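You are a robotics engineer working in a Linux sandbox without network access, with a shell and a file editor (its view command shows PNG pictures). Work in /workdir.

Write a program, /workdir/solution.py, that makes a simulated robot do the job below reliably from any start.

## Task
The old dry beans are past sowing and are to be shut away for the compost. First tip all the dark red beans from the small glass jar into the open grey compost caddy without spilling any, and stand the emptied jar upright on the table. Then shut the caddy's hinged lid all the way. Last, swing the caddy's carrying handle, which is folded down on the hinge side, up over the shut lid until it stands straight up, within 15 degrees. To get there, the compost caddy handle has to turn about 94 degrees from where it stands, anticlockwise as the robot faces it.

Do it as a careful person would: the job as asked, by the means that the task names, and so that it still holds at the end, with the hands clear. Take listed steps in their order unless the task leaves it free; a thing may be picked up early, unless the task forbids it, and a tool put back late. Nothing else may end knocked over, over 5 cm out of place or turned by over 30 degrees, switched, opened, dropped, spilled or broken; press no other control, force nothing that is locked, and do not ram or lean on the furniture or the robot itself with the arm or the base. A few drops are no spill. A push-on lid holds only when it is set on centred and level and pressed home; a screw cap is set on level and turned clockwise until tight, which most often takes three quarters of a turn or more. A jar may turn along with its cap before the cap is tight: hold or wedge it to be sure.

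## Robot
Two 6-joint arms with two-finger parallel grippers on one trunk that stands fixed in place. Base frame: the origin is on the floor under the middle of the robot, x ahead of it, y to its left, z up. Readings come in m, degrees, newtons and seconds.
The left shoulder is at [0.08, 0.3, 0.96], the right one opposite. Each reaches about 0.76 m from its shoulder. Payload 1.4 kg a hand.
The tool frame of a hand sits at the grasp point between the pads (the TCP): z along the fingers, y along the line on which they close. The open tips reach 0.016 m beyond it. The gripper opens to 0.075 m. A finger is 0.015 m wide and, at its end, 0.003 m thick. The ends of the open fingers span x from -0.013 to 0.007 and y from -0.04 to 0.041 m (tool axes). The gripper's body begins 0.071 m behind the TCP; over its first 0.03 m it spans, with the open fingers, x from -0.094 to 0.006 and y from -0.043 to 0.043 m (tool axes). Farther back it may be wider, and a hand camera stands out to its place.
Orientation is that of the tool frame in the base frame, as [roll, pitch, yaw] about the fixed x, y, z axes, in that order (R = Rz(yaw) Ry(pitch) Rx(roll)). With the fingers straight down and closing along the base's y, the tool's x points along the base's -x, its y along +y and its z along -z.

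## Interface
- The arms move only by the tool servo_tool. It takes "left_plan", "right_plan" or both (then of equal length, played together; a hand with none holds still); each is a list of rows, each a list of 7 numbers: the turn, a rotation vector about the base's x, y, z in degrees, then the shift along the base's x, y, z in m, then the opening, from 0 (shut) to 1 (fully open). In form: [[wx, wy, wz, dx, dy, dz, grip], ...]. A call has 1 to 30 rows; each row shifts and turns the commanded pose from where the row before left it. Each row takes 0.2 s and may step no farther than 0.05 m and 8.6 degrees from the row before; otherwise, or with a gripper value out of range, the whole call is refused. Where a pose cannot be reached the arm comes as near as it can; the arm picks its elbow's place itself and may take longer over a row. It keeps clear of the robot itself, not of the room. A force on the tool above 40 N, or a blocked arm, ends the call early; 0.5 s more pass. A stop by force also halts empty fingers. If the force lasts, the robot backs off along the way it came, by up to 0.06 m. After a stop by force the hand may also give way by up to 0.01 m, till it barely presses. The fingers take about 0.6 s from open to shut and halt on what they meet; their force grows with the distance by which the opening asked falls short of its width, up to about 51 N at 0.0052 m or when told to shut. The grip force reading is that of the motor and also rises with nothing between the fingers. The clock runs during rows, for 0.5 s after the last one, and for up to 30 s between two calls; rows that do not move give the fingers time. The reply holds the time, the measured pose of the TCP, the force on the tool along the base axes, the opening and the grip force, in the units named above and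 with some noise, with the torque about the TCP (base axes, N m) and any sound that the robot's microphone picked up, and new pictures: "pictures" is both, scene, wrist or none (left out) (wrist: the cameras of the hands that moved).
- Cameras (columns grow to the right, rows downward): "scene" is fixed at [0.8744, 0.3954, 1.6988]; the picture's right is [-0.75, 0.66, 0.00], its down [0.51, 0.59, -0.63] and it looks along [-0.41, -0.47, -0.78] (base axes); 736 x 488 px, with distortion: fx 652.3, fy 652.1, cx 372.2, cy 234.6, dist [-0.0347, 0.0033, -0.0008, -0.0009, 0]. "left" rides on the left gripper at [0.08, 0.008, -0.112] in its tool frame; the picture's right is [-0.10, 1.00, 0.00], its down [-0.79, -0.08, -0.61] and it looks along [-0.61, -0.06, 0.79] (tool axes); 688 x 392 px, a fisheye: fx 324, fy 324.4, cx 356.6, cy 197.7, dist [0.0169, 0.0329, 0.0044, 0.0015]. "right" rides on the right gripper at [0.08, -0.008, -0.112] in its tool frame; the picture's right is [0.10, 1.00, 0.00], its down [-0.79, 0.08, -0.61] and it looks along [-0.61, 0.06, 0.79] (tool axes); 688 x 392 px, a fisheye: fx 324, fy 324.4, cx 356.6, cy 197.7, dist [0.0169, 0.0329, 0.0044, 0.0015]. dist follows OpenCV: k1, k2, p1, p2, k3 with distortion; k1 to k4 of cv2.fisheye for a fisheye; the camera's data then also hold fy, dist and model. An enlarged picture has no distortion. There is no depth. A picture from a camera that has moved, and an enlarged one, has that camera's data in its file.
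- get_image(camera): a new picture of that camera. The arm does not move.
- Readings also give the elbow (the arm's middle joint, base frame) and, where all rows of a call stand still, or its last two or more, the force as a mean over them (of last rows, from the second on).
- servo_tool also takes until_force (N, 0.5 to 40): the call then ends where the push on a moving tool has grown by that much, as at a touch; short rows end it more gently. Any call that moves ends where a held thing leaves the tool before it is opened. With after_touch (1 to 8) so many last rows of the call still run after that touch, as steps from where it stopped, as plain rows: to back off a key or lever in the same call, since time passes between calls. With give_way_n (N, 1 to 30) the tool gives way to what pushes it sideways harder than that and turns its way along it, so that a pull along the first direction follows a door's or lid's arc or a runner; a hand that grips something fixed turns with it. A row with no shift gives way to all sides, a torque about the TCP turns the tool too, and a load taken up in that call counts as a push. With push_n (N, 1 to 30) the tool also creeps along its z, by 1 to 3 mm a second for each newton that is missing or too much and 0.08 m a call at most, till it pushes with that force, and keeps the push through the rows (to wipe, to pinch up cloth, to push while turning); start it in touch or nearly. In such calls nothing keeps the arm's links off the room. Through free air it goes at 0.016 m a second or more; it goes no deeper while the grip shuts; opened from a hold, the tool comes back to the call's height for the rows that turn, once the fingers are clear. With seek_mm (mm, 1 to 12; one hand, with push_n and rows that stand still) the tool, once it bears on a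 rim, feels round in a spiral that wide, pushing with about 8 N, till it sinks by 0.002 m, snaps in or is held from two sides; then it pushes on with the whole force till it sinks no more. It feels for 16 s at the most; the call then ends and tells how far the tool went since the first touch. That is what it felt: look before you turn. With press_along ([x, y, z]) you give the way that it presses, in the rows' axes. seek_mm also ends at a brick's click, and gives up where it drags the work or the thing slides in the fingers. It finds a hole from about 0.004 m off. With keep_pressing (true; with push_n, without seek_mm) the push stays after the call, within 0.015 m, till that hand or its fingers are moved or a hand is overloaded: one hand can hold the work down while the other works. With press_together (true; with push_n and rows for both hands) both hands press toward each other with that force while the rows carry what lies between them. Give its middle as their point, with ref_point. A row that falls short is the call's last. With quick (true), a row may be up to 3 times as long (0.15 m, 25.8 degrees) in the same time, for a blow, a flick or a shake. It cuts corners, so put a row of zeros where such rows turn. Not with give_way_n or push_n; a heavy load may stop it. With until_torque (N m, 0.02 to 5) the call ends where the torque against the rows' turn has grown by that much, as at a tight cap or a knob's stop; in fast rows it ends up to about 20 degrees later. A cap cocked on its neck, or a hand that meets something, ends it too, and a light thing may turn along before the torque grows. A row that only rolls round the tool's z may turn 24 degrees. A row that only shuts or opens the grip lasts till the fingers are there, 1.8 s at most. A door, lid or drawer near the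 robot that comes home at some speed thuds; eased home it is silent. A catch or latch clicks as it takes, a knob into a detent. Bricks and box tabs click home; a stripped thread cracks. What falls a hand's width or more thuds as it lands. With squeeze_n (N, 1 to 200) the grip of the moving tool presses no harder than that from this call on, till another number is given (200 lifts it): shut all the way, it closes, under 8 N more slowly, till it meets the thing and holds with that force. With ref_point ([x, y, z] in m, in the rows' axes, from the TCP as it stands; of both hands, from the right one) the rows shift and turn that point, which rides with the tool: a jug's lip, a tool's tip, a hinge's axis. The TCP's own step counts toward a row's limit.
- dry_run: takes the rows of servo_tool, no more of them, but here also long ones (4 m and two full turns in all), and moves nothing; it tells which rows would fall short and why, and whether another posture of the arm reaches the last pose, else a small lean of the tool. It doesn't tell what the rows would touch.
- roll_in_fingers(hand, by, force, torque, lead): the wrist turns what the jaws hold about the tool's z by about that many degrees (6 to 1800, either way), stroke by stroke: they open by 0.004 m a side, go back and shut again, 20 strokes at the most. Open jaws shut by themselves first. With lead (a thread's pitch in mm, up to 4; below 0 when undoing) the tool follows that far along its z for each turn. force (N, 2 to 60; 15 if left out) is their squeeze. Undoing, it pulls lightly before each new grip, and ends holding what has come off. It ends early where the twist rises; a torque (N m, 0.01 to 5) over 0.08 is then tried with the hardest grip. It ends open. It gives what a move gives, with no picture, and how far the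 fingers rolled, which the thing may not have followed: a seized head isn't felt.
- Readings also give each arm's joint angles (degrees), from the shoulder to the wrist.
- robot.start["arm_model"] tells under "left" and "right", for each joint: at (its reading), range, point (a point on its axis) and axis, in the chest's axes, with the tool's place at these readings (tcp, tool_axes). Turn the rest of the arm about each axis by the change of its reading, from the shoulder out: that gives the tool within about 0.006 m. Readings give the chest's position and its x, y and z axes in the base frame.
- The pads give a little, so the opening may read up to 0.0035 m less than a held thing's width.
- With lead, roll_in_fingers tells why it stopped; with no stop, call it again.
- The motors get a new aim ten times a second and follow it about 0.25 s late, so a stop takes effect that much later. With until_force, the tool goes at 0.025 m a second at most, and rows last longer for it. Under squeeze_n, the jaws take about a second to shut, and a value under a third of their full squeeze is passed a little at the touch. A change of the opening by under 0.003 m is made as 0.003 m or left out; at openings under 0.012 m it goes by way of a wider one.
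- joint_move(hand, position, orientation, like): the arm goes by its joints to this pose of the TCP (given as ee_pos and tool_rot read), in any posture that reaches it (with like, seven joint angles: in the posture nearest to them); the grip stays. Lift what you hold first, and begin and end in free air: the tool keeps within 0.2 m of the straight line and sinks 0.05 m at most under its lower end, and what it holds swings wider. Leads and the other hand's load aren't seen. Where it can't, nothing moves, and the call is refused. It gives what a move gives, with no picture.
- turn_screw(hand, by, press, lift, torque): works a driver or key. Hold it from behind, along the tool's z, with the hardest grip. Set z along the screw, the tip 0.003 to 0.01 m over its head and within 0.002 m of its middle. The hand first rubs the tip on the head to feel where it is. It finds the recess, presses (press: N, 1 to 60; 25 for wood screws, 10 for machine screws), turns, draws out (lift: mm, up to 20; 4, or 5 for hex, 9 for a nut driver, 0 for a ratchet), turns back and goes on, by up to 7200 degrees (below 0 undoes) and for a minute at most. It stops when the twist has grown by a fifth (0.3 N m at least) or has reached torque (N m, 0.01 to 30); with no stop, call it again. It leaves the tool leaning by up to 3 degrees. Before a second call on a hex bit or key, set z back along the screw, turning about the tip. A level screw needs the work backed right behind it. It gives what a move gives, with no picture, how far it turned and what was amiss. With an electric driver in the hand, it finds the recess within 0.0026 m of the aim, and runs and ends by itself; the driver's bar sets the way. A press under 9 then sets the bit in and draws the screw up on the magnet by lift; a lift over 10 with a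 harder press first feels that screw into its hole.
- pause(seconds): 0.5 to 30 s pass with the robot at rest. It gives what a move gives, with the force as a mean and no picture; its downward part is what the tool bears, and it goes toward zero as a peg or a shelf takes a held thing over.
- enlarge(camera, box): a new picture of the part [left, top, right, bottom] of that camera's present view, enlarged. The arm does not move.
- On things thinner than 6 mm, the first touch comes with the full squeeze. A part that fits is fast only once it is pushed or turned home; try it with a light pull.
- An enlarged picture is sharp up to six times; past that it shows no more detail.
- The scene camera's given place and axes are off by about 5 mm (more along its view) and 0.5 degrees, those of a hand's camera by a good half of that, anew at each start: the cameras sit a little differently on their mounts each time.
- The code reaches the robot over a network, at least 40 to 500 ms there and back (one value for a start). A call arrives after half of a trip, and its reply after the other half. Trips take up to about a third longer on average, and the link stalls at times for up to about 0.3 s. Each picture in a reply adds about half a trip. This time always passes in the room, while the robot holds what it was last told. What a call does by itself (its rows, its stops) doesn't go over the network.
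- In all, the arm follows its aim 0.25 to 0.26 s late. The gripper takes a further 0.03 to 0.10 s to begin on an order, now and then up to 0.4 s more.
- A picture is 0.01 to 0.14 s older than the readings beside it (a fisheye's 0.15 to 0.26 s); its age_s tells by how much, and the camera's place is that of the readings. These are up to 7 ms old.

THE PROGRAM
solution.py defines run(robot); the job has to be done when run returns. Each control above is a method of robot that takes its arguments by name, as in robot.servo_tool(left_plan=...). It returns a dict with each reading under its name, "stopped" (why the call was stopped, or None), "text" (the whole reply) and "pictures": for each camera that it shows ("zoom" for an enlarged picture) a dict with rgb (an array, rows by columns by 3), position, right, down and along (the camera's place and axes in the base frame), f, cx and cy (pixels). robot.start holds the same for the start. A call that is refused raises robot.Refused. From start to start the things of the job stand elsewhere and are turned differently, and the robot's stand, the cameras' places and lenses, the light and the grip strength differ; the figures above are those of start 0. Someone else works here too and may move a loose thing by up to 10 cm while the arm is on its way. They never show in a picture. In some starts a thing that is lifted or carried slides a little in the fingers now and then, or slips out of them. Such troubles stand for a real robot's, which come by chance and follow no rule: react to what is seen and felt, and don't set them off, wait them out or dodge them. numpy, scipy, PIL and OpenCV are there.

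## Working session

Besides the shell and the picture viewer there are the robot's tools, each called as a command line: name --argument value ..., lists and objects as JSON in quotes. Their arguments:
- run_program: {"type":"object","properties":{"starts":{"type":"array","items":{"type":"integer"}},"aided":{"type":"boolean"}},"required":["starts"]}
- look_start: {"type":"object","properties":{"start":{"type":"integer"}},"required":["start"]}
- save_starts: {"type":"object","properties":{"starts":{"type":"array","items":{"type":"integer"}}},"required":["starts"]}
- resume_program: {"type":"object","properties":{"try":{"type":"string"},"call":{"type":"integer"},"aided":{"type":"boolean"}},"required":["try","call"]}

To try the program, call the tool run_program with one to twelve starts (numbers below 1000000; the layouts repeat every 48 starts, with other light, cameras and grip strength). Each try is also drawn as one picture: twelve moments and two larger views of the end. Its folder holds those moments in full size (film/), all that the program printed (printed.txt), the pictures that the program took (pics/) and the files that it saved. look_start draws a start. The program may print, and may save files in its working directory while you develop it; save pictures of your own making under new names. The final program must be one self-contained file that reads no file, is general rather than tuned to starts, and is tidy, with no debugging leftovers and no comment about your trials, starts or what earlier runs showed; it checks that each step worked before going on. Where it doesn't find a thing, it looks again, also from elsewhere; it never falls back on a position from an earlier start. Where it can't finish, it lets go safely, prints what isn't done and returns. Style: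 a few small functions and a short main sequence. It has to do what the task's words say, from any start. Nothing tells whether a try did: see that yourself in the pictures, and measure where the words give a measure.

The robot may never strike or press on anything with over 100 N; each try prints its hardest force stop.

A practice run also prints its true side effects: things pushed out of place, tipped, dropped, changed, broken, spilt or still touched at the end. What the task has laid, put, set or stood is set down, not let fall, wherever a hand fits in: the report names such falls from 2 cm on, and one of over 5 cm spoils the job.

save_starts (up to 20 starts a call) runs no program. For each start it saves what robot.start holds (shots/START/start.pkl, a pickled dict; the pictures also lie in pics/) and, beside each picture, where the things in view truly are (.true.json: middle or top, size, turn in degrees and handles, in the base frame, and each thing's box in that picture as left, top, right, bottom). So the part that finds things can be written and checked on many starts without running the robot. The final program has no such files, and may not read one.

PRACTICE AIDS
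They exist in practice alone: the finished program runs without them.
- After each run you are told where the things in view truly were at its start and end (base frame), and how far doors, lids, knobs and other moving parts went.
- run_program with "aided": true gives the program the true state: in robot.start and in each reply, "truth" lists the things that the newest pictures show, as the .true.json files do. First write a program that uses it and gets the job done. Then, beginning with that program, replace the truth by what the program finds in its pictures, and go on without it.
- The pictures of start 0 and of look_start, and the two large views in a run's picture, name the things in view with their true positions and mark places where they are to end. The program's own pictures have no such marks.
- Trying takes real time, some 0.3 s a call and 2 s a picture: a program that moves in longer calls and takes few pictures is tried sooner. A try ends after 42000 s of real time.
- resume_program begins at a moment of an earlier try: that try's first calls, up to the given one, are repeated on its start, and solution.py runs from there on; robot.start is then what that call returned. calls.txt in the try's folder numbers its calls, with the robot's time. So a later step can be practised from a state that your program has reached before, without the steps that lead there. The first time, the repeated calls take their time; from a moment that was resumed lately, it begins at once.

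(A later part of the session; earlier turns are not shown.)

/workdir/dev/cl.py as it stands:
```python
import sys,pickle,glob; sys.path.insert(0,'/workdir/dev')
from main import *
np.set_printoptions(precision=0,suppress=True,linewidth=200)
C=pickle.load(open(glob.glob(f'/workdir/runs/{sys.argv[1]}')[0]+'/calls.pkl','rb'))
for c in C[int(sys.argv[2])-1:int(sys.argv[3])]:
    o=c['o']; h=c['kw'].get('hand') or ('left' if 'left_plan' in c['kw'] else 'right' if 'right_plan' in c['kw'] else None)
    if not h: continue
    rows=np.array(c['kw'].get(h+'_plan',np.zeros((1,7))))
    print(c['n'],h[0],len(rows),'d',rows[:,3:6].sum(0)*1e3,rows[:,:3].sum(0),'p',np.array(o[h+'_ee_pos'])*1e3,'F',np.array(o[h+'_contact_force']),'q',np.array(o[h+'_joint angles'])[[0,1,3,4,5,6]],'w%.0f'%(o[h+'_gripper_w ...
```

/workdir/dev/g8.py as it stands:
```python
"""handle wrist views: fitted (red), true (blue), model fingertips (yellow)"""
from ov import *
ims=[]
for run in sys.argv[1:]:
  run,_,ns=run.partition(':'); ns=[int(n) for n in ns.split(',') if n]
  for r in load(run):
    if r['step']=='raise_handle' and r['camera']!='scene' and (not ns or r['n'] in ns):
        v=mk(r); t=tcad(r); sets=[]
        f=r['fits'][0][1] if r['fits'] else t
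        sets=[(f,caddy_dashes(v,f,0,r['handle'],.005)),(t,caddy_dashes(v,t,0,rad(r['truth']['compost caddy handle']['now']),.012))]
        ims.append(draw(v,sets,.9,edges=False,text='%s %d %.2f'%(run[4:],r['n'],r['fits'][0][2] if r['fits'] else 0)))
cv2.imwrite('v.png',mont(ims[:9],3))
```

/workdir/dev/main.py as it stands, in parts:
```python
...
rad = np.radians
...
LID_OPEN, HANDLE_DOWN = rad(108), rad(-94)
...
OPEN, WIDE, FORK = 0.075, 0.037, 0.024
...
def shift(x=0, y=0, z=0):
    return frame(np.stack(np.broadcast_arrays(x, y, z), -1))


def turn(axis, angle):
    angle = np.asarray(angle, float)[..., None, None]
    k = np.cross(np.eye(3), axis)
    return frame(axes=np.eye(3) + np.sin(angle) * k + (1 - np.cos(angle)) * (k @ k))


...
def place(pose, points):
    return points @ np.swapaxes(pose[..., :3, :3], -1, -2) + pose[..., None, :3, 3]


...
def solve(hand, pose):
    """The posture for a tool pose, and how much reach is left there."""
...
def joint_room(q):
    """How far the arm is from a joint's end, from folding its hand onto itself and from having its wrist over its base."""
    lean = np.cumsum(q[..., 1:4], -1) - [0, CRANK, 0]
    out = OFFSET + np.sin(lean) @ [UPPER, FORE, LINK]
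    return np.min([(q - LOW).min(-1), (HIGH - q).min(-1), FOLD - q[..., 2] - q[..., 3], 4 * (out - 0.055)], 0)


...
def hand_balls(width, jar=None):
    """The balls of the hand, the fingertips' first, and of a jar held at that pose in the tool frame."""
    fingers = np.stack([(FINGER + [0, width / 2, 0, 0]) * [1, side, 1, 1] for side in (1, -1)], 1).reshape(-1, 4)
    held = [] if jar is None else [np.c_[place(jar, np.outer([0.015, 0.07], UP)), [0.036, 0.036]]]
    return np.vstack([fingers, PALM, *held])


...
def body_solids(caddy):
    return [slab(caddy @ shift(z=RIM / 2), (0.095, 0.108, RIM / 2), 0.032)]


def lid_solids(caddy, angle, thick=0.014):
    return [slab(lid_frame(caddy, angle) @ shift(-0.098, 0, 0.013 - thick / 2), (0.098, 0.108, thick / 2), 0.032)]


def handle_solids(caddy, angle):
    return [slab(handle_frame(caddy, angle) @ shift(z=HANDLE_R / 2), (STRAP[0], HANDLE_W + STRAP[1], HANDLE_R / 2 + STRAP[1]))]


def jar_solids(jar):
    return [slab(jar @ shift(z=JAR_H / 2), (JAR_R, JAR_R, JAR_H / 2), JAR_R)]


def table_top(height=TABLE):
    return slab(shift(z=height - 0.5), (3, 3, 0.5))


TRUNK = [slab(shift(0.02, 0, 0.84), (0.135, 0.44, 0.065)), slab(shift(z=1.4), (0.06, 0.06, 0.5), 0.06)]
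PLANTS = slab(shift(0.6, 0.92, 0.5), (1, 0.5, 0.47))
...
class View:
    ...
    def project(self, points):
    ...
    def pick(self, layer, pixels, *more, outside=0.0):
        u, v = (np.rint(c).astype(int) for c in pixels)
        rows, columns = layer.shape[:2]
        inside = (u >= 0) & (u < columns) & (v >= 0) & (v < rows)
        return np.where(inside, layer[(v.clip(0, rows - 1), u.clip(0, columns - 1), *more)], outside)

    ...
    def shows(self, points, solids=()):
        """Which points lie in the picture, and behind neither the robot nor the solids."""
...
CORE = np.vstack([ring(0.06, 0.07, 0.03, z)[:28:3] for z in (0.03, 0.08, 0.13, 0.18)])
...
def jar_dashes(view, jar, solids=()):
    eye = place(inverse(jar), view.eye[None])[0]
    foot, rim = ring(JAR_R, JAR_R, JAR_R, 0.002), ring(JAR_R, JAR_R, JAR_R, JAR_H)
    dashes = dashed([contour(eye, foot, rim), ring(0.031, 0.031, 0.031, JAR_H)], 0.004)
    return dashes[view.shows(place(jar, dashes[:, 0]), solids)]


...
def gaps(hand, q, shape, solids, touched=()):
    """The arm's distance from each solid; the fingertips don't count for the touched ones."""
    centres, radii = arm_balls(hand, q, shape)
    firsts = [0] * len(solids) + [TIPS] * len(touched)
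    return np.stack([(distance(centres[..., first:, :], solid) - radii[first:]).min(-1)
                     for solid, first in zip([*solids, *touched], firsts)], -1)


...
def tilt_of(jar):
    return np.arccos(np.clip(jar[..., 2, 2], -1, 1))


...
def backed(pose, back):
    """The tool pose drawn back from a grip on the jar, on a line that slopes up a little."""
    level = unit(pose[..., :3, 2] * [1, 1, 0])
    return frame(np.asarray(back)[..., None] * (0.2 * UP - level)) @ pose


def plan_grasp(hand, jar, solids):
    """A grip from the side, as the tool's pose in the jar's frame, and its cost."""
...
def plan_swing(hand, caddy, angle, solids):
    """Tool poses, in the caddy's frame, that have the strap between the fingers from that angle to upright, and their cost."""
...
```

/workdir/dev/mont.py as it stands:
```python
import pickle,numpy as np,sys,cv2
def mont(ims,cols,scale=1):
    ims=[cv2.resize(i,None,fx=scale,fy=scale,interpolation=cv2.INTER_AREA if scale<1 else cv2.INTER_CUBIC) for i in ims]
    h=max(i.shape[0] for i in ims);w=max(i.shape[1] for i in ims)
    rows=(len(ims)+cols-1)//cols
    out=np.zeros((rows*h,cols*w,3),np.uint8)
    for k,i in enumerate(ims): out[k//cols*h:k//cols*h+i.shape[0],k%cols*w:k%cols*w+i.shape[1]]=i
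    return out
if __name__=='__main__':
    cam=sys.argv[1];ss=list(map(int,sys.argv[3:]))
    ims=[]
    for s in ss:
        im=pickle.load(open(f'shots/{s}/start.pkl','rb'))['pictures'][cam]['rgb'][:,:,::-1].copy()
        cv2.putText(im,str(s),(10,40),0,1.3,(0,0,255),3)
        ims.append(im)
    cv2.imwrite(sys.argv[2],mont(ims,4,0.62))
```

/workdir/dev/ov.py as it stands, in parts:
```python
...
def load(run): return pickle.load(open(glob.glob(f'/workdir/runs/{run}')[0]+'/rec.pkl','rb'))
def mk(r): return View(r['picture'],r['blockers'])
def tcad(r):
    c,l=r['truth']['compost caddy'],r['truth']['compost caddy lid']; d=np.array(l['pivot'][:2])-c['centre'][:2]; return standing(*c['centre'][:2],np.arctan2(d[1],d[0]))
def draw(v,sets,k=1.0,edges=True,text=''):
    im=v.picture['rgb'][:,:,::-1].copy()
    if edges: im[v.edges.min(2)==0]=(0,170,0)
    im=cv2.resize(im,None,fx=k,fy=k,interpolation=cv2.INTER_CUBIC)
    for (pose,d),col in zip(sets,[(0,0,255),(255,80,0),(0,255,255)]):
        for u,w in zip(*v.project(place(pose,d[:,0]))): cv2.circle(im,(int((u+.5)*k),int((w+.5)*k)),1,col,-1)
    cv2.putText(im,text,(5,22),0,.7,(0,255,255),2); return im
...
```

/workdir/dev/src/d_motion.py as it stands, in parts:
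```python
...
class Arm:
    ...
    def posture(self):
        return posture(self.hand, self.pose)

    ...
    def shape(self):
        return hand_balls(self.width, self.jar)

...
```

View /workdir/runs/028_start114/film.png

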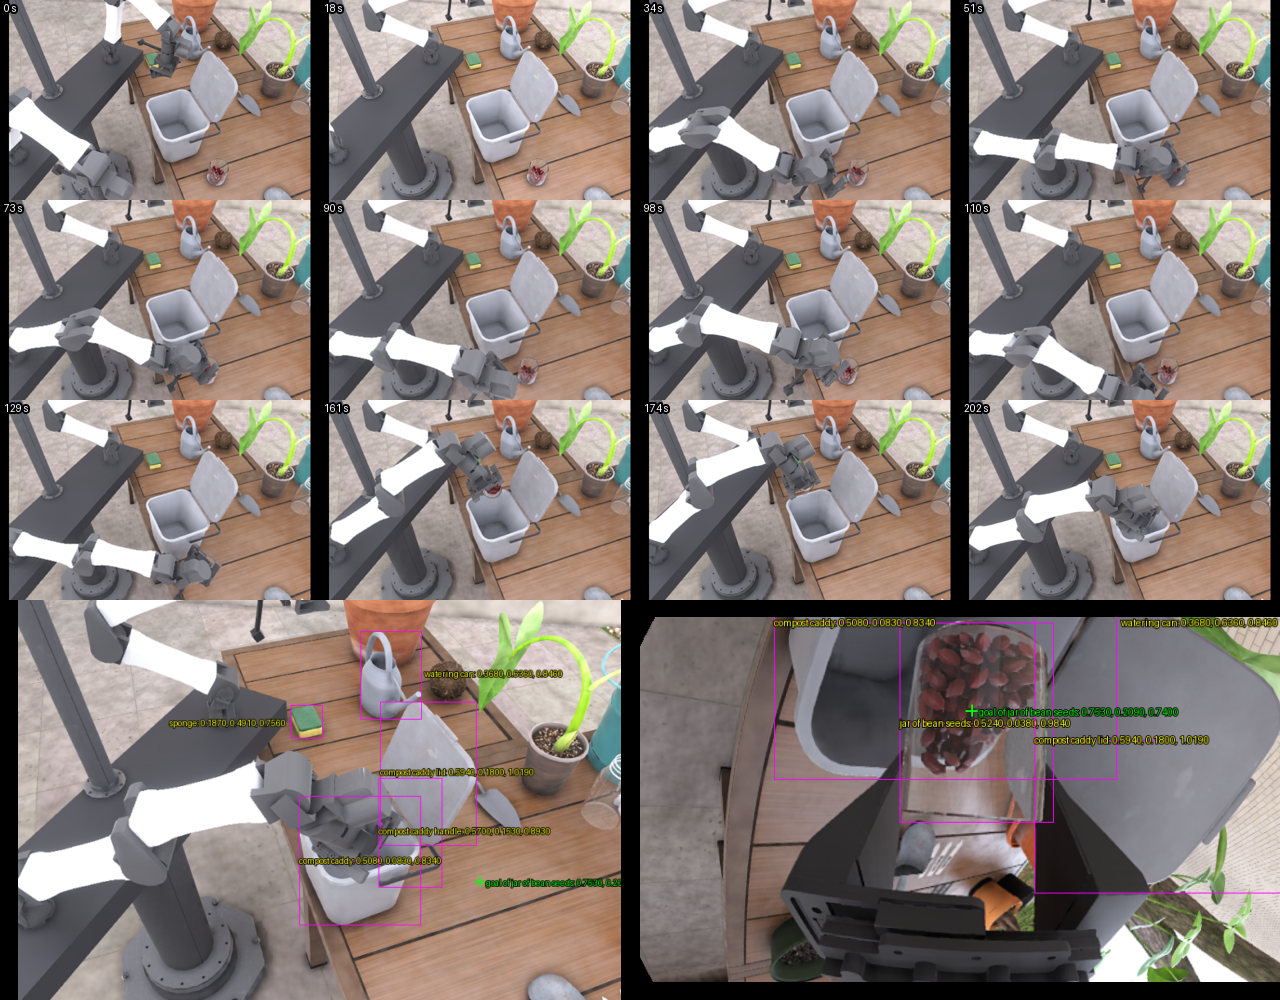

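```bash
cd /workdir/dev; cat > f1.py <<'E'
import pickle,glob,numpy as np
R=[]
for d in sorted(glob.glob('/workdir/runs/02[2-8]_*/calls.pkl')):
    try: C=pickle.load(open(d,'rb'))
    except: continue
    st=[]
    for c in C:
        h='left' if 'left_plan' in c['kw'] else 'right' if 'right_plan' in c['kw'] else None
        if not h: continue
        o=c['o']; e=o[h+'_joint angles'][3]; F=np.linalg.norm(o[h+'_contact_force'])
        if c['step']!='press_lid': R.append((e,F))
        if o['stopped'] and 'force on' in o['stopped']: st.append((c['n'],c['step'][:5],round(e)))
    if st: print(d.split('/')[3],st)
R=np.array(R)
for a,b in [(0,24),(24,27),(27,30),(30,33),(33,36),(36,40),(40,45),(45,55),(55,70),(70,180)]:
    f=R[(R[:,0]>=a)&(R[:,0]<b),1]
    if len(f): print(a,b,len(f),np.percentile(f,[50,90,99,100]).round())
E
python f1.py; python - <<'E'
import pickle,numpy as np
L=pickle.load(open('/workdir/dev/layouts.pkl','rb')); print(type(L)); k=list(L)[0] if isinstance(L,dict) else 0; print(L[k])
E
cat e13.py e5.py | head -60
```

```text
028_start114 [(71, 'empty', 29), (73, 'empty', 30), (75, 'empty', 27), (87, 'empty', 26), (88, 'withd', 25), (89, 'withd', 25), (90, 'withd', 25), (91, 'withd', 26), (92, 'withd', 25), (93, 'withd', 26)]
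028_start66 [(74, 'withd', 28)]
0 24 2 [7. 7. 8. 8.]
24 27 68 [ 7. 12. 17. 17.]
27 30 201 [ 6. 13. 20. 37.]
30 33 61 [ 8. 15. 17. 18.]
33 36 66 [10. 14. 20. 20.]
36 40 115 [ 7. 14. 20. 21.]
40 45 120 [ 6. 12. 17. 18.]
45 55 181 [ 6. 11. 16. 17.]
55 70 349 [ 6. 12. 15. 16.]
70 180 1837 [ 4.  7. 11. 15.]
<class 'dict'>
{'jar': array([ 0.759, -0.207]), 'caddy': array([ 0.521     ,  0.096     , -1.53588974]), 'q': {'left': array([-0.00349066,  0.46600291,  1.62839219,  1.04719755,  0.00698132,
        0.00698132]), 'right': array([ 0.00523599,  0.46774824,  1.62839219,  1.04196156,  0.00698132,
       -0.00349066])}, 'things': {'jar of bean seeds': {'name': 'jar of bean seeds', 'centre': [0.759, -0.207, 0.783], 'size': [0.068, 0.066, 0.085], 'yaw': -17.0, 'tilt': 0, 'foot_top_z': [0.74, 0.825], 'box': [156, 290, 209, 351]}, 'compost caddy': {'name': 'compost caddy', 'centre': [0.521, 0.096, 0.834], 'size': [0.216, 0.19, 0.188], 'yaw': -178.0, 'tilt': 0, 'foot_top_z': [0.74, 0.928], 'box': [327, 256, 512, 449]}, 'patio table': {'name': 'patio table', 'top': [0.647, 0.173, 0.74], 'size': [2.08, 0.69], 'yaw': -45.0}, 'compost caddy lid': {'name': 'compost caddy lid', 'centre': [0.525, -0.035, 1.019], 'handles': [[0.526, -0.064, 1.115]], 'moves': 'turns', 'axis': [1.0, 0.03, 0.0], 'pivot': [0.524, 0.001, 0.929], 'now': 108.0, 'shut_open': [0.0, 108.0], 'box': [278, 146, 425, 316]}, 'compost caddy handle': {'name': 'compost caddy handle', 'centre': [0.524, 0.002, 0.893], 'handles': [[0.525, -0.031, 0.891]], 'moves': 'turns', 'axis': [-1.0, -0.03, 0.0], 'pivot': [0.521, 0.096, 0.9], 'now': -94.0, 'shut_open': [-94.0, 94.0], 'box': [300, 245, 438, 393]}, 'garden trowel': {'name': 'garden trowel', 'centre': [0.577, 0.428, 0.755], 'size': [0.29, 0.07, 0.03], 'yaw': -37.0, 'tilt': 0,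 'foot_top_z': [0.74, 0.77]}, 'watering can': {'name': 'watering can', 'centre': [0.262, 0.601, 0.846], 'size': [0.321, 0.104, 0.211], 'yaw': 135.0, 'tilt': 0, 'foot_top_z': [0.74, 0.951], 'handles': [[0.212, 0.651, 0.942]]}, 'sponge': {'name': 'sponge', 'centre': [0.081, 0.456, 0.756], 'corners': [[0.134, 0.446, 0.743], [0.071, 0.509, 0.743], [0.028, 0.467, 0.743], [0.092, 0.403, 0.769]], 'top_z': 0.772, 'box': [737, 379, 761, 411]}, 'leaf stalk': {'name': 'leaf stalk', 'centre': [0.579, 0.61, 1.02], 'moves': 'turns', 'axis': [0.71, 0.71, 0.0], 'pivot': [0.719, 0.512, 1.026], 'now': -0.0, 'shut_open': [0.0, 60.0]}, 'elephant ear plant': {'name': 'elephant ear plant', 'centre': [0.707, 0.523, 0.898], 'size': [0.116, 0.114, 0.302], 'yaw': -45.0, 'tilt': 0, 'foot_top_z': [0.747, 1.049]}, 'grey clay pot': {'name': 'grey clay pot', 'centre': [0.707, 0.524, 0.812], 'size': [0.131, 0.131, 0.144], 'yaw': -45.0, 'tilt': 0, 'foot_top_z': [0.74, 0.884]}}}
import sys,pickle,time; sys.path.insert(0,'/workdir/dev/src')
from c_plan import *
np.set_printoptions(precision=0,suppress=True,linewidth=170)
L=pickle.load(open('/workdir/dev/layouts.pkl','rb'))
for s in map(int,sys.argv[1:]):
  for rep in range(2):
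    c=standing(*L[s]['caddy']); j=standing(*L[s]['jar'])
    W=[PLANTS]+body_solids(c)+lid_solids(c,0)+TRUNK+[table_top()]
    P,cost=plan_swing('left',c,HANDLE_DOWN,W); Q=posture('left',c@P); F=inverse(handle_frame(frame(),np.linspace(HANDLE_DOWN,0,16)))@P
    print(s,'%.1f'%cost,'twist',np.degrees(np.arcsin(F[[0,-1],0,2])),'ov',overlap(F)[:8]*1e3,'\n  plants',gaps('left',Q,hand_balls(FORK),W)[:8,0]*1e3,'body',gaps('left',Q,hand_balls(FORK),W)[:8,1:3].min(1)*1e3,'wide',gaps('left',Q[0],hand_balls(WIDE),W)[:3]*1e3,'tcp',F[0,:3,3]*1e3)
import sys,pickle,time; sys.path.insert(0,'/workdir/dev/src')
from c_plan import *
np.set_printoptions(precision=0,suppress=True,linewidth=170)
L=pickle.load(open('/workdir/dev/layouts.pkl','rb'))
deg=np.degrees
def report(s,hand='right',T=123):
    t=time.time(); c=standing(*L[s]['caddy']); R=TRUNK+[PLANTS]
    W=R+body_solids(c)+lid_solids(c,LID_OPEN)+handle_solids(c,HANDLE_DOWN)
    jar=inverse(shift(0,0,.06)@turn(Y,rad(24))@LEVEL); P,k=plan_pour(hand,c,jar,W,rad(T)); J=P; q,sl=solve(hand,J@inverse(jar)); u=J[:,2,:3]
    down=unit(-u*[1,1,0]); lip=(J@shift(*(JAR_R*down[:,:2].T),JAR_H))[:,:3,3]; hd=np.arctan2(J[:,1,2],J[:,0,2]); room=landing_room(c,lip,hd,tilt_of(J))
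    return '%2d %5.1f side%4.0f%4.0f%4.0f%4.0f%4.0f z%4.0f%4.0f%4.0f%4.0f%4.0f room%3.0f gap%3.0f sl%3.0f jm%3.0f swing%4.0f %.1fs'%(s,k,*deg(np.arctan2(-u[:,1],-u[:,0]))[::4],*(lip[::4,2]-TABLE-RIM)*1e3,room[4:].min()*1e3,gaps(hand,q,hand_balls(.066,jar),W).min()*1e3,sl.min()*1e3,deg(joint_room(q).min()),deg(np.abs(np.diff(q,axis=0)).sum(0).max()),time.time()-t)
if __name__=='__main__':
  for s in range(int(sys.argv[1]),48,2): print(report(s),flush=True)
```

```bash
cd /workdir/dev; cat > g10.py <<'E'
"""views RUN:n with red map and fits"""
from ov import *
ims=[]
for run in sys.argv[1:]:
  run,_,ns=run.partition(':'); ns=[int(n) for n in ns.split(',') if n]
  for r in load(run):
    if r['n'] in ns:
        v=mk(r); sets=[(f[1],jar_dashes(v,f[1])) for f in r['fits'][-1:]]
        im=draw(v,sets,.9,edges=False,text='%s %d %s'%(run[4:],r['n'],[round(float(f[2]),2) for f in r['fits']])); ims.append(im)
        m=cv2.resize(cv2.cvtColor((v.red*255).astype(np.uint8),cv2.COLOR_GRAY2BGR),im.shape[1::-1]); ims.append(m)
cv2.imwrite('v.png',mont(ims[:8],2))
E
grep -n "empty_jar [0-9]" ../runs/028_start121/log.txt; grep -n "update" ../runs/028_start121/log.txt | tail -7;  N=$(grep "empty_jar [0-9]" ../runs/028_start121/log.txt | awk '{print $3}' | head -1); python g10.py 028_start114:45,48 028_start66:69 028_start121:$N
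```

```text
50:115.8 empty_jar 50 moved [-3 -1  1] err [-1  0 -1] inhand [-54   0 170] 0.64
11: 27.9 update 9 ['caddy', 'jar'] missing [] caddy [-11 -12   0   0] jar [-11  -8   0] scores [0.56, 0.96]
30: 61.0 update 28 ['caddy'] missing [] caddy [-12 -12   0   1] jar None scores [0.58]
55:115.8 update 51 ['caddy', 'jar'] missing [] caddy [-12 -12   0   1] jar [-430  924    0] scores [0.57, 0.0]
61:115.8 update 52 ['caddy', 'jar'] missing [] caddy [-12 -12   0   1] jar [-430  924    0] scores [0.56, 0.0]
67:115.8 update 53 ['caddy', 'jar'] missing [] caddy [-12 -12   0   1] jar [-430  924    0] scores [0.56, 0.0]
73:115.8 update 54 ['caddy', 'jar'] missing [] caddy [-12 -12   0   0] jar [-430  924    0] scores [0.57, 0.0]
79:115.8 update 55 ['caddy', 'jar'] missing [] caddy [-12 -12   0   1] jar [-430  924    0] scores [0.56, 0.0]
```

View /workdir/dev/v.png

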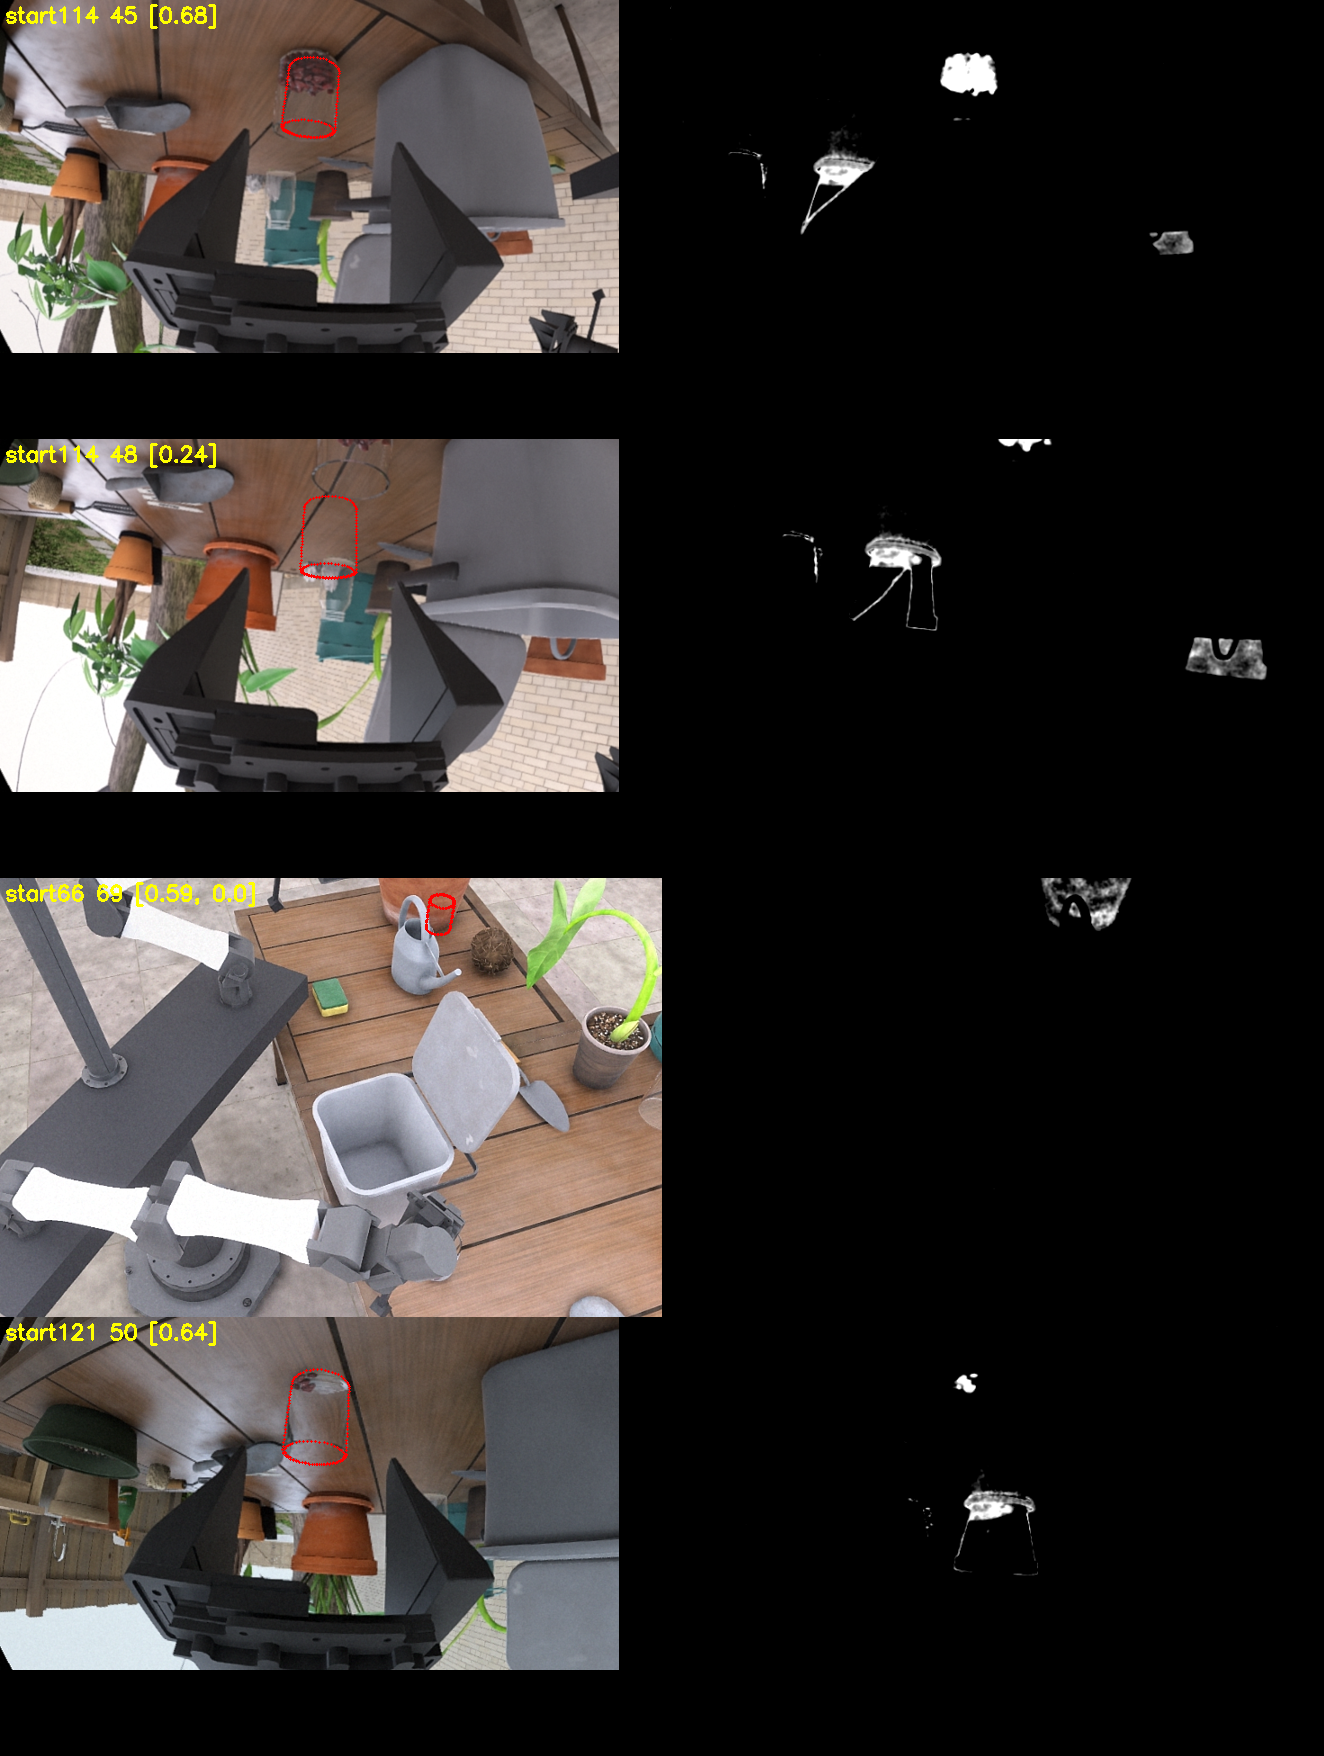

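```bash
cd /workdir/runs; for d in 027_* 028_*; do echo -n "$d: "; grep -E "held jar err|held: " $d/log.txt | sed -E 's/.*tilt ([0-9]+) ([0-9a-zA-Z]+).*/t\1\/\2/; s/.*held: pitch (\S+) h (\S+) d (\S+) (\S+)/(p\1 h\2 d\3)/' | tr '\n' ' '; echo; done | cut -c1-230; cd ../dev; python cl.py 028_start121 26 40
```

```text
027_start50: t0/1 (p22 h65 d-3) t66/65 t66/65 (p21 h64 d-6) t1/5 (p20 h66 d-2) 
027_start60: t1/1 (p22 h62 d2) t66/60 t66/60 (p25 h62 d2) t1/2 (p22 h62 d1) 
027_start63: t0/0 (p23 h63 d-5) t66/64 t66/64 (p20 h62 d-6) t0/5 (p21 h63 d-4) 
027_start64: t0/0 (p22 h67 d2) t0/0 (p21 h65 d2) t65/61 t65/61 (p22 h64 d3) t1/5 (p22 h62 d-1) 
027_start65: t0/2 (p24 h64 d7) t65/64 t65/64 (p23 h64 d7) t0/3 (p23 h62 d3) 
027_start66: t0/1 (p19 h72 d-12) t65/61 t65/61 (p15 h73 d-14) t1/4 (p18 h81 d-18) 
027_start67: t0/1 (p18 h63 d2) t65/64 t65/64 (p19 h63 d2) t1/7 (p19 h64 d2) 
027_start69: t1/1 (p23 h63 d0) t66/61 t66/61 (p22 h64 d-0) t1/3 (p24 h63 d-1) 
027_start71: t0/0 (p22 h63 d-0) t65/61 t65/61 (p23 h62 d-1) t0/5 (p26 h62 d0) 
027_start72: t0/3 (p22 h61 d1) t65/60 t65/60 (p22 h60 d0) t0/5 (p22 h60 d-1) 
027_start73: t0/0 (p24 h61 d-0) t65/63 t65/63 (p20 h61 d-3) t1/7 (p22 h61 d-4) 
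027_start75: t0/0 (p22 h64 d0) t66/64 t66/64 (p22 h65 d0) t1/3 (p21 h65 d1) 
028_start111: t0/0 (p23 h64 d-2) t66/63 t66/63 (p21 h66 d-1) t0/4 (p21 h64 d-2) 
028_start114: t2/0 (p24 h59 d-12) t5/8 (p21 h67 d-12) t18/17 (p23 h78 d-7) t62/55 t62/54 (p27 h66 d-11) t61/51 (p33 h71 d-15) t66/61 t66/61 (p36 h72 d-4) 
028_start121: t0/0 (p24 h64 d2) t65/63 t65/63 (p20 h63 d-3) t0/14 (p32 h64 d-2) 
028_start63: t0/0 (p22 h64 d-4) t66/63 t66/63 (p19 h63 d-5) t0/6 (p20 h64 d-5) 
028_start66: 
028_start76: t1/3 (p20 h62 d-4) t65/62 t65/62 (p18 h63 d-3) t2/13 (p28 h64 d-7) 
028_start77: t1/1 (p20 h67 d-1) t65/63 t65/63 (p20 h68 d-1) t2/3 (p20 h67 d-2) 
028_start78: t0/0 (p27 h63 d2) t65/64 t65/64 (p24 h62 d1) t0/9 (p33 h69 d-1) 
028_start79: t1/1 (p18 h61 d1) t66/62 t66/62 (p16 h58 d-6) t1/10 (p18 h62 d1) 
028_start80: t0/1 (p19 h61 d-2) t66/64 t66/64 (p18 h61 d-1) t1/11 (p24 h67 d1) 
028_start81: t1/2 (p26 h59 d0) t66/56 t66/56 (p29 h60 d-0) t1/4 (p30 h67 d1) 
028_start82: 
26 r 17 d [-219.   82.  -72.] [-5. 51. -5.] p [ 320.  178. 1032.] F [4. 6. 3.] q [57. 42. 41. 68. 89. 80.] w66   
27 r 2 d [-3.  2. -6.] [-1.  0.  0.] p [ 315.  180. 1027.] F [ 0. -1. -1.] q [57. 43. 40. 69. 89. 80.] w66   
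30 r 14 d [29. 16. -7.] [ 9. 13. -2.] p [ 342.  199. 1011.] F [-6. -8. -6.] q [52. 54. 29. 70. 74. 85.] w66   
31 r 2 d [ 3. -1.  5.] [ 1. -0. -0.] p [ 346.  198. 1015.] F [-0. -2. -4.] q [51. 55. 26. 72. 74. 85.] w66   
32 r 21 d [ 8. -8. -5.] [ 5. 21. -6.] p [ 355.  191. 1015.] F [-4. -4. -3.] q [46. 57. 27. 73. 58. 96.] w66   
33 r 17 d [ 7. -3.  6.] [ 3. 10. -3.] p [ 361.  190. 1016.] F [ 1.  1. -1.] q [ 44.  59.  27.  73.  51. 102.] w66   
34 r 16 d [ 6. -4. 15.] [6. 8. 1.] p [ 369.  187. 1029.] F [4. 4. 0.] q [ 42.  60.  27.  71.  40. 104.] w66   
35 r 6 d [0. 0. 0.] [0. 0. 0.] p [ 369.  186. 1029.] F [ 3.  3. -1.] q [ 42.  60.  27.  71.  40. 104.] w66   
36 r 25 d [-48.   9. -12.] [-26. -55.   9.] p [ 320.  191. 1026.] F [-1. -4. -4.] q [59. 49. 29. 74. 93. 82.] w66   
37 r 17 d [ 244. -122.   62.] [  1. -50.   4.] p [ 561.   73. 1074.] F [10.  8.  3.] q [36. 34. 63. 17. 95. 36.] w66   
38 r 16 d [  27. -113. -229.] [-28. -18.   6.] p [586. -40. 860.] F [1. 1. 1.] q [ 26.  41. 107. -38.  90.   0.] w66   
40 r 8 d [ 19.  10. -34.] [-5. 11.  0.] p [603. -32. 827.] F [-10.  -3.   1.] q [ 26.  48.  90. -17.  90.   0.] w66   
```

```bash
cd /workdir/runs; head -20 028_start82/log.txt | cut -c1-160; echo; grep -A22 "== raise_handle" 028_start79/log.txt | head -40 | cut -c1-160; echo;  grep -A12 "== raise_handle" 028_start63/log.txt | head -30 | cut -c1-160; cd ../dev; python g8.py 028_start79
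```

```text
  0.0 == clear_view call 0
  0.0 update None ['caddy', 'jar'] missing [] caddy [10 -3  0  0] jar [ 8 -7  0] scores [0.56, 0.58, 0.35, 0.36, 0.27, 0.47, 0.86]
  0.0 route left gap 49 table 132 0.8s
 11.0 route right gap 66 table 129 0.5s
 17.3 == empty_jar call 4
 17.3 update 5 ['caddy', 'jar'] missing [] caddy [ 9 -3  0  1] jar [ 8 -6  0] scores [0.56, 0.85]
 17.3 plan_grasp left 3996.6
 17.3 plan_grasp right 14.2
 19.9 grip right 0.075 -> 0.075
 19.9 HITCH empty_jar there is no clear way for the arm
 19.9 PRINT empty_jar: there is no clear way for the arm
 19.9 == empty_jar call 6
 19.9 update 7 ['caddy', 'jar'] missing [] caddy [ 9 -3  0  1] jar [ 8 -6  0] scores [0.56, 0.84]
 19.9 plan_grasp left 3991.6
 19.9 plan_grasp right 14.1
 28.3 grip right 0.075 -> 0.075
 28.3 HITCH empty_jar there is no clear way for the arm
 28.3 PRINT empty_jar: there is no clear way for the arm
 28.3 == empty_jar call 8
 28.3 update 9 ['caddy', 'jar'] missing [] caddy [ 9 -2  0  1] jar [ 8 -6  0] scores [0.56, 0.85]

193.7 == raise_handle call 71
193.7 route left gap 49 table 251 1.5s
201.1 update 74 ['caddy'] missing [] caddy [ 3 -3  0  0] jar [ 1  2 -7] scores [0.55]
201.1 handle -94.0 - true -94.0 lid -0.0
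201.1 plan_swing left 2.4
201.1 plan_swing right 0.9
209.5 grip right 0.037 -> 0.037
209.5 route right gap 68 table 156 0.5s
219.4 update 79 ['caddy'] missing [] caddy [ 3 -3  0  0] jar [ 1  2 -7] scores [0.53]
219.4 HITCH raise_handle the caddy doesn't stand where the hand expects it
219.4 PRINT raise_handle: the caddy doesn't stand where the hand expects it
219.4 == raise_handle call 80
219.4 route right gap 68 table 156 0.5s
232.4 update 84 ['caddy'] missing [] caddy [ 3 -3  0  0] jar [ 1  2 -7] scores [0.56]
232.4 handle -94.0 - true -94.0 lid -0.0
232.4 plan_swing left 2.4
232.4 plan_swing right 0.9
240.7 grip right 0.037 -> 0.037
240.7 route right gap 68 table 156 0.9s
250.7 update 89 ['caddy'] missing [] caddy [ 2 -3  0  0] jar [ 1  2 -7] scores [0.53]
250.7 HITCH raise_handle the caddy doesn't stand where the hand expects it
250.7 PRINT raise_handle: the caddy doesn't stand where the hand expects it
250.7 == raise_handle call 90
250.7 route right gap 68 table 156 0.4s
263.6 update 94 ['caddy'] missing [] caddy [ 3 -3  0  0] jar [ 1  2 -7] scores [0.56]
263.6 handle -94.0 - true -94.0 lid -0.0
263.6 plan_swing left 2.4
263.6 plan_swing right 0.9
271.4 grip right 0.037 -> 0.037
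271.4 route right gap 68 table 156 0.8s
281.2 update 99 ['caddy'] missing [] caddy [ 2 -4  0 -1] jar [ 1  2 -7] scores [0.54]
281.2 HITCH raise_handle the caddy doesn't stand where the hand expects it
281.2 PRINT raise_handle: the caddy doesn't stand where the hand expects it
281.2 == raise_handle call 100
281.2 route right gap 68 table 156 0.6s
294.3 update 104 ['caddy'] missing [] caddy [ 3 -3  0  0] jar [ 1  2 -7] scores [0.54]
294.3 handle -94.0 - true -94.0 lid -0.0
294.3 plan_swing left 2.4
294.3 plan_swing right 0.9
302.1 grip right 0.037 -> 0.037

149.0 == raise_handle call 63
149.0 route left gap 49 table 251 1.0s
155.9 update 66 ['caddy'] missing [] caddy [ -6 -14   0   1] jar [1 3 4] scores [0.48]
155.9 handle -94.0 - true -94.0 lid -0.0
155.9 plan_swing left 12.3
155.9 plan_swing right 856.9
163.2 grip left 0.037 -> 0.0369
163.2 route left gap 68 table 253 0.4s
169.2 update 70 ['caddy'] missing [] caddy [ -6 -15   0   0] jar [1 3 4] scores [0.48]
169.2 sight_caddy 71 turn [-0. -1. -1.] 0.82
169.2    lined_up [ 4 14  7] err [-2 -1  7  0]
169.2 HITCH raise_handle there is no clear way for the arm
169.2 PRINT raise_handle: there is no clear way for the arm
169.2 == raise_handle call 71
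169.2 route left gap 68 table 253 0.4s
183.4 update 74 ['caddy'] missing [] caddy [ -6 -14   0   1] jar [1 3 4] scores [0.47]
183.4 handle -94.0 - true -94.0 lid -0.0
183.4 plan_swing left 12.2
183.4 plan_swing right 854.3
190.5 grip left 0.037 -> 0.0369
190.5 route left gap 68 table 253 1.1s
196.4 update 78 ['caddy'] missing [] caddy [ -6 -14   0   1] jar [1 3 4] scores [0.47]
196.4 sight_caddy 79 turn [-0. -1. -2.] 0.82
196.4    lined_up [ 9 10  7] err [ 3 -3  7  1]
196.4 HITCH raise_handle there is no clear way for the arm
196.4 PRINT raise_handle: there is no clear way for the arm
196.4 == raise_handle call 79
196.4 route left gap 68 table 253 0.8s
210.5 update 82 ['caddy'] missing [] caddy [ -6 -13   0   1] jar [1 3 4] scores [0.49]
210.5 handle -94.0 - true -94.0 lid -0.0
```

View /workdir/dev/v.png

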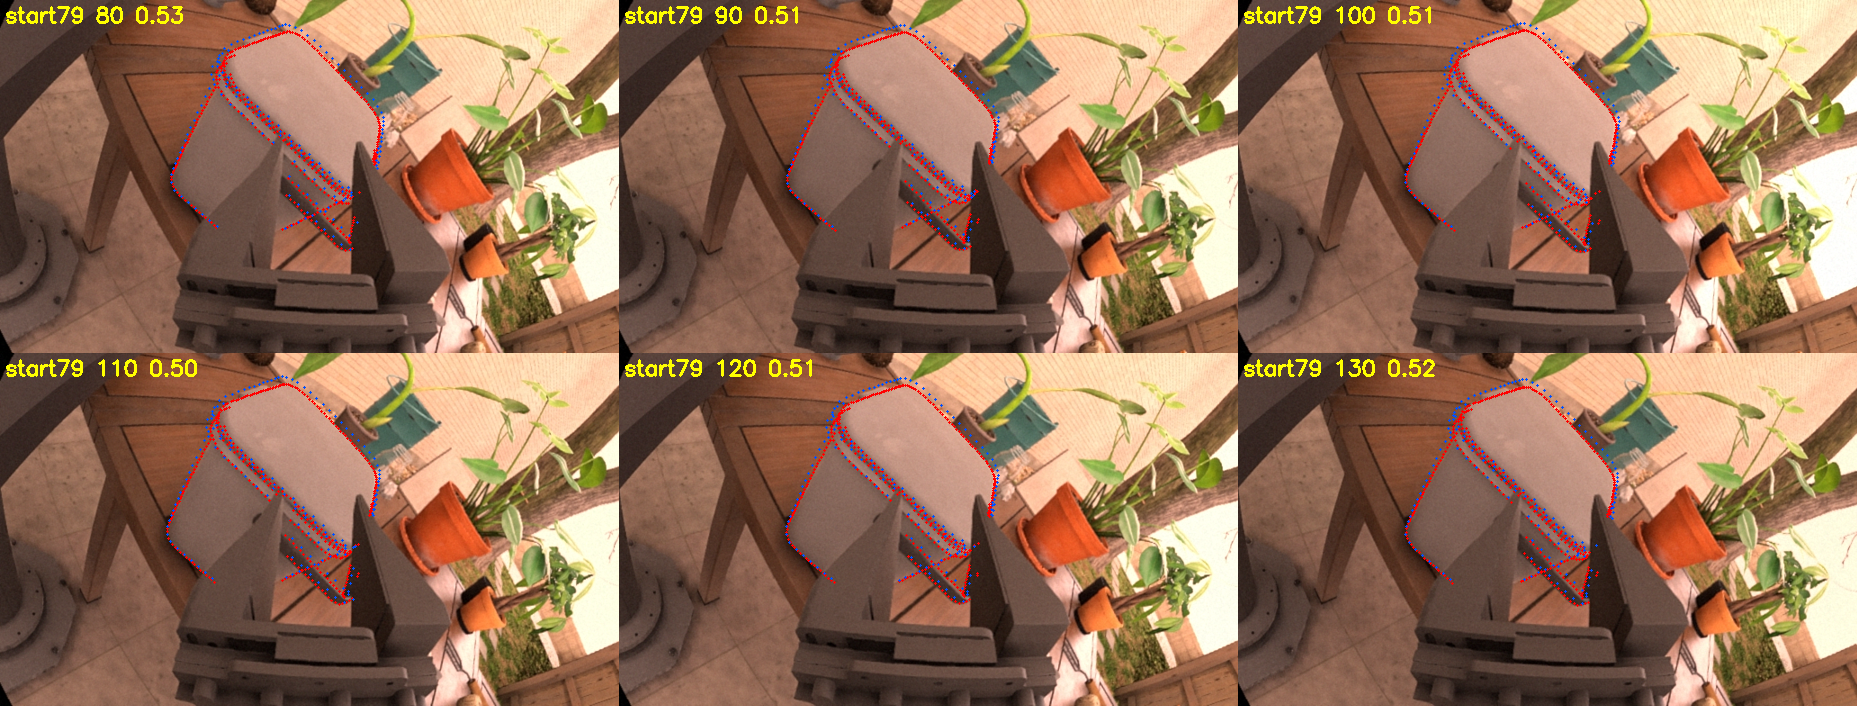

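```bash
cd /workdir/dev; cat > w1.py <<'E'
from ov import *
R=[]
for d in sorted(glob.glob('/workdir/runs/02[3-8]_*/rec.pkl')):
    try: rec=pickle.load(open(d,'rb'))
    except Exception as e: continue
    seen={}
    for r in rec:
        if 'compost caddy' not in r['truth'] or r['picture']['rgb'].shape[1] not in (688,736): continue
        if r['camera']!='scene' and not(r['step']=='raise_handle' or (r['held'] is not None and tilt_of(r['held'])>1)): continue
        key=(r['camera'],r['step']); 
        if key in seen or (r['camera']=='scene' and r['step'] not in('clear_view','raise_handle')): continue
        seen[key]=1
        v=mk(r); t=tcad(r); rgb=cv2.GaussianBlur(r['picture']['rgb'].astype(np.float32),(0,0),1.0); rr,g,b=cv2.split(rgb)
        w=np.log((np.maximum(rr,g)+10)/(b+10))
        core=CORE[v.shows(place(t,CORE))]
        if len(core)<5: continue
        c=v.pick(w,v.project(place(t,core)))
        tab=np.c_[np.mgrid[.55:.8:.03,-.2:.4:.03].reshape(2,-1).T,np.full(180,.74)[:1].repeat(9*20 if 0 else len(np.mgrid[.55:.8:.03,-.2:.4:.03].reshape(2,-1).T))]
        tab=tab[v.shows(tab,body_solids(t)+lid_solids(t,r['lid']))]
        tw=np.median(v.pick(w,v.project(tab))) if len(tab)>5 else np.nan
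        R.append((r['camera']=='scene',np.median(c),np.percentile(c,80),tw,*np.percentile(w[rgb.max(2)<250],[5,10,20,50]),int(d.split('start')[1].split('/')[0])))
R=np.array(R); np.save('w1.npy',R); np.set_printoptions(precision=2)
for k in (1,0):
    A=R[R[:,0]==k]; print('scene' if k else 'wrist',len(A)); P=lambda x:np.nanpercentile(x,[0,2,10,50,90,98,100])
    print(' caddy',P(A[:,1]),'table',P(A[:,3]))
    for j,n in ((4,5),(5,10),(6,20),(7,50)): print(' p',n,'caddy-',P(A[:,1]-A[:,j]),'table-',P(A[:,3]-A[:,j]))
E
OMP_NUM_THREADS=1 python w1.py
```

```text
scene 91
 caddy [-0.14 -0.12 -0.09 -0.04  0.01  0.03  0.05] table [0.16 0.16 0.18 0.32 0.47 0.5  0.5 ]
 p 5 caddy- [-0.02 -0.01 -0.01  0.01  0.03  0.04  0.05] table- [0.24 0.25 0.27 0.37 0.5  0.52 0.52]
 p 10 caddy- [-0.03 -0.03 -0.02 -0.    0.02  0.04  0.05] table- [0.23 0.24 0.26 0.36 0.49 0.51 0.51]
 p 20 caddy- [-0.12 -0.11 -0.08 -0.03  0.    0.02  0.03] table- [0.15 0.21 0.23 0.32 0.44 0.49 0.49]
 p 50 caddy- [-0.27 -0.25 -0.17 -0.13 -0.1  -0.08 -0.08] table- [0.01 0.09 0.13 0.23 0.34 0.36 0.36]
wrist 82
 caddy [-0.11 -0.1  -0.08 -0.03  0.07  0.25  0.38] table [-0.06 -0.05 -0.    0.16  0.45  0.57  0.62]
 p 5 caddy- [0.   0.   0.   0.01 0.05 0.09 0.1 ] table- [0.   0.02 0.05 0.2  0.43 0.51 0.58]
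 p 10 caddy- [-0.02 -0.01 -0.    0.    0.04  0.08  0.09] table- [0.   0.01 0.04 0.18 0.41 0.48 0.57]
 p 20 caddy- [-0.06 -0.05 -0.03 -0.01  0.02  0.06  0.07] table- [-0.04 -0.02  0.01  0.15  0.39  0.46  0.52]
 p 50 caddy- [-0.23 -0.21 -0.18 -0.11 -0.06 -0.04 -0.04] table- [-0.21 -0.19 -0.1   0.06  0.3   0.39  0.41]
```

```bash
cd /workdir/dev; cat > d1.py <<'E'
from ov import *
r=load('028_start82')[2]; c,j=r['caddy'],r['jar']; print(c[:2,3],np.degrees(np.arctan2(c[1,0],c[0,0])),j[:2,3])
W=body_solids(c)+lid_solids(c,LID_OPEN)+handle_solids(c,HANDLE_DOWN); 
hold,k=plan_grasp('right',j,W+TRUNK+[PLANTS]); print(k,hold[:3,3]*1e3,np.degrees(posture('right',j@hold)))
P=shift(z=0.07) @ backed(j @ hold, 0.15) @ turn(Y, rad(25)); q,sl=solve('right',P); print(np.degrees(q),sl,gaps('right',q,hand_balls(OPEN),W+jar_solids(j)+TRUNK+[PLANTS])*1e3, np.degrees(joint_room(q)))
print(gaps('right',posture('right',backed(j@hold,np.array([.1,.05,0]))),hand_balls(OPEN),W+TRUNK+[PLANTS])*1e3)
for r in load('028_start63'):
    if r['step']=='raise_handle' and r['camera']=='left': break
c=r['caddy']; W=body_solids(c)+lid_solids(c,0)+TRUNK+[PLANTS,table_top()]
sw,k=plan_swing('left',c,HANDLE_DOWN,W); print(k)
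for b in (0.07,.04,0): print(gaps('left',posture('left',c@sw[0]@shift(z=-b)),hand_balls(WIDE),W+handle_solids(c,HANDLE_DOWN))*1e3)
print(c[:2,3],np.degrees(np.arctan2(c[1,0],c[0,0])),(c@sw[0])[:3].round(2)*100)
E
OMP_NUM_THREADS=1 python d1.py
```

```text
[ 0.5 -0. ] -55.77938305640052 [ 0.8 -0.2]
14.199531977655557 [-15.6  -4.   76. ] [ 9.6 86.7 27.9 -7.5  4.7 -1.4]
[ 8.7 43.6 69.7 18.8  4.4 -3.9] 0.05629247444612823 [ 81.6 -11.5  58.8 150.2 123.8 233.2 551.2] 43.66704681650359
[[ 60.6  22.9  36.4 105.2 242.2 547.5]
 [ 65.5  24.6  43.   86.7 247.7 534.9]
 [ 64.8  23.9  44.5  54.4 252.2 522.6]]
11.789171132139485
[ 32.8  31.7 103.2 290.9  -6.6 170.   32.8]
[ 19.9  22.2 103.8 287.3  -4.9 145.8   8.1]
[  9.7  13.1 101.7 284.1  14.6 113.6 -13.1]
[0.5 0.1] 34.22186643190067 [[-95.  -9.  28.  57.]
 [-23.  82. -52.  30.]
 [-19. -56. -81.  88.]]
```

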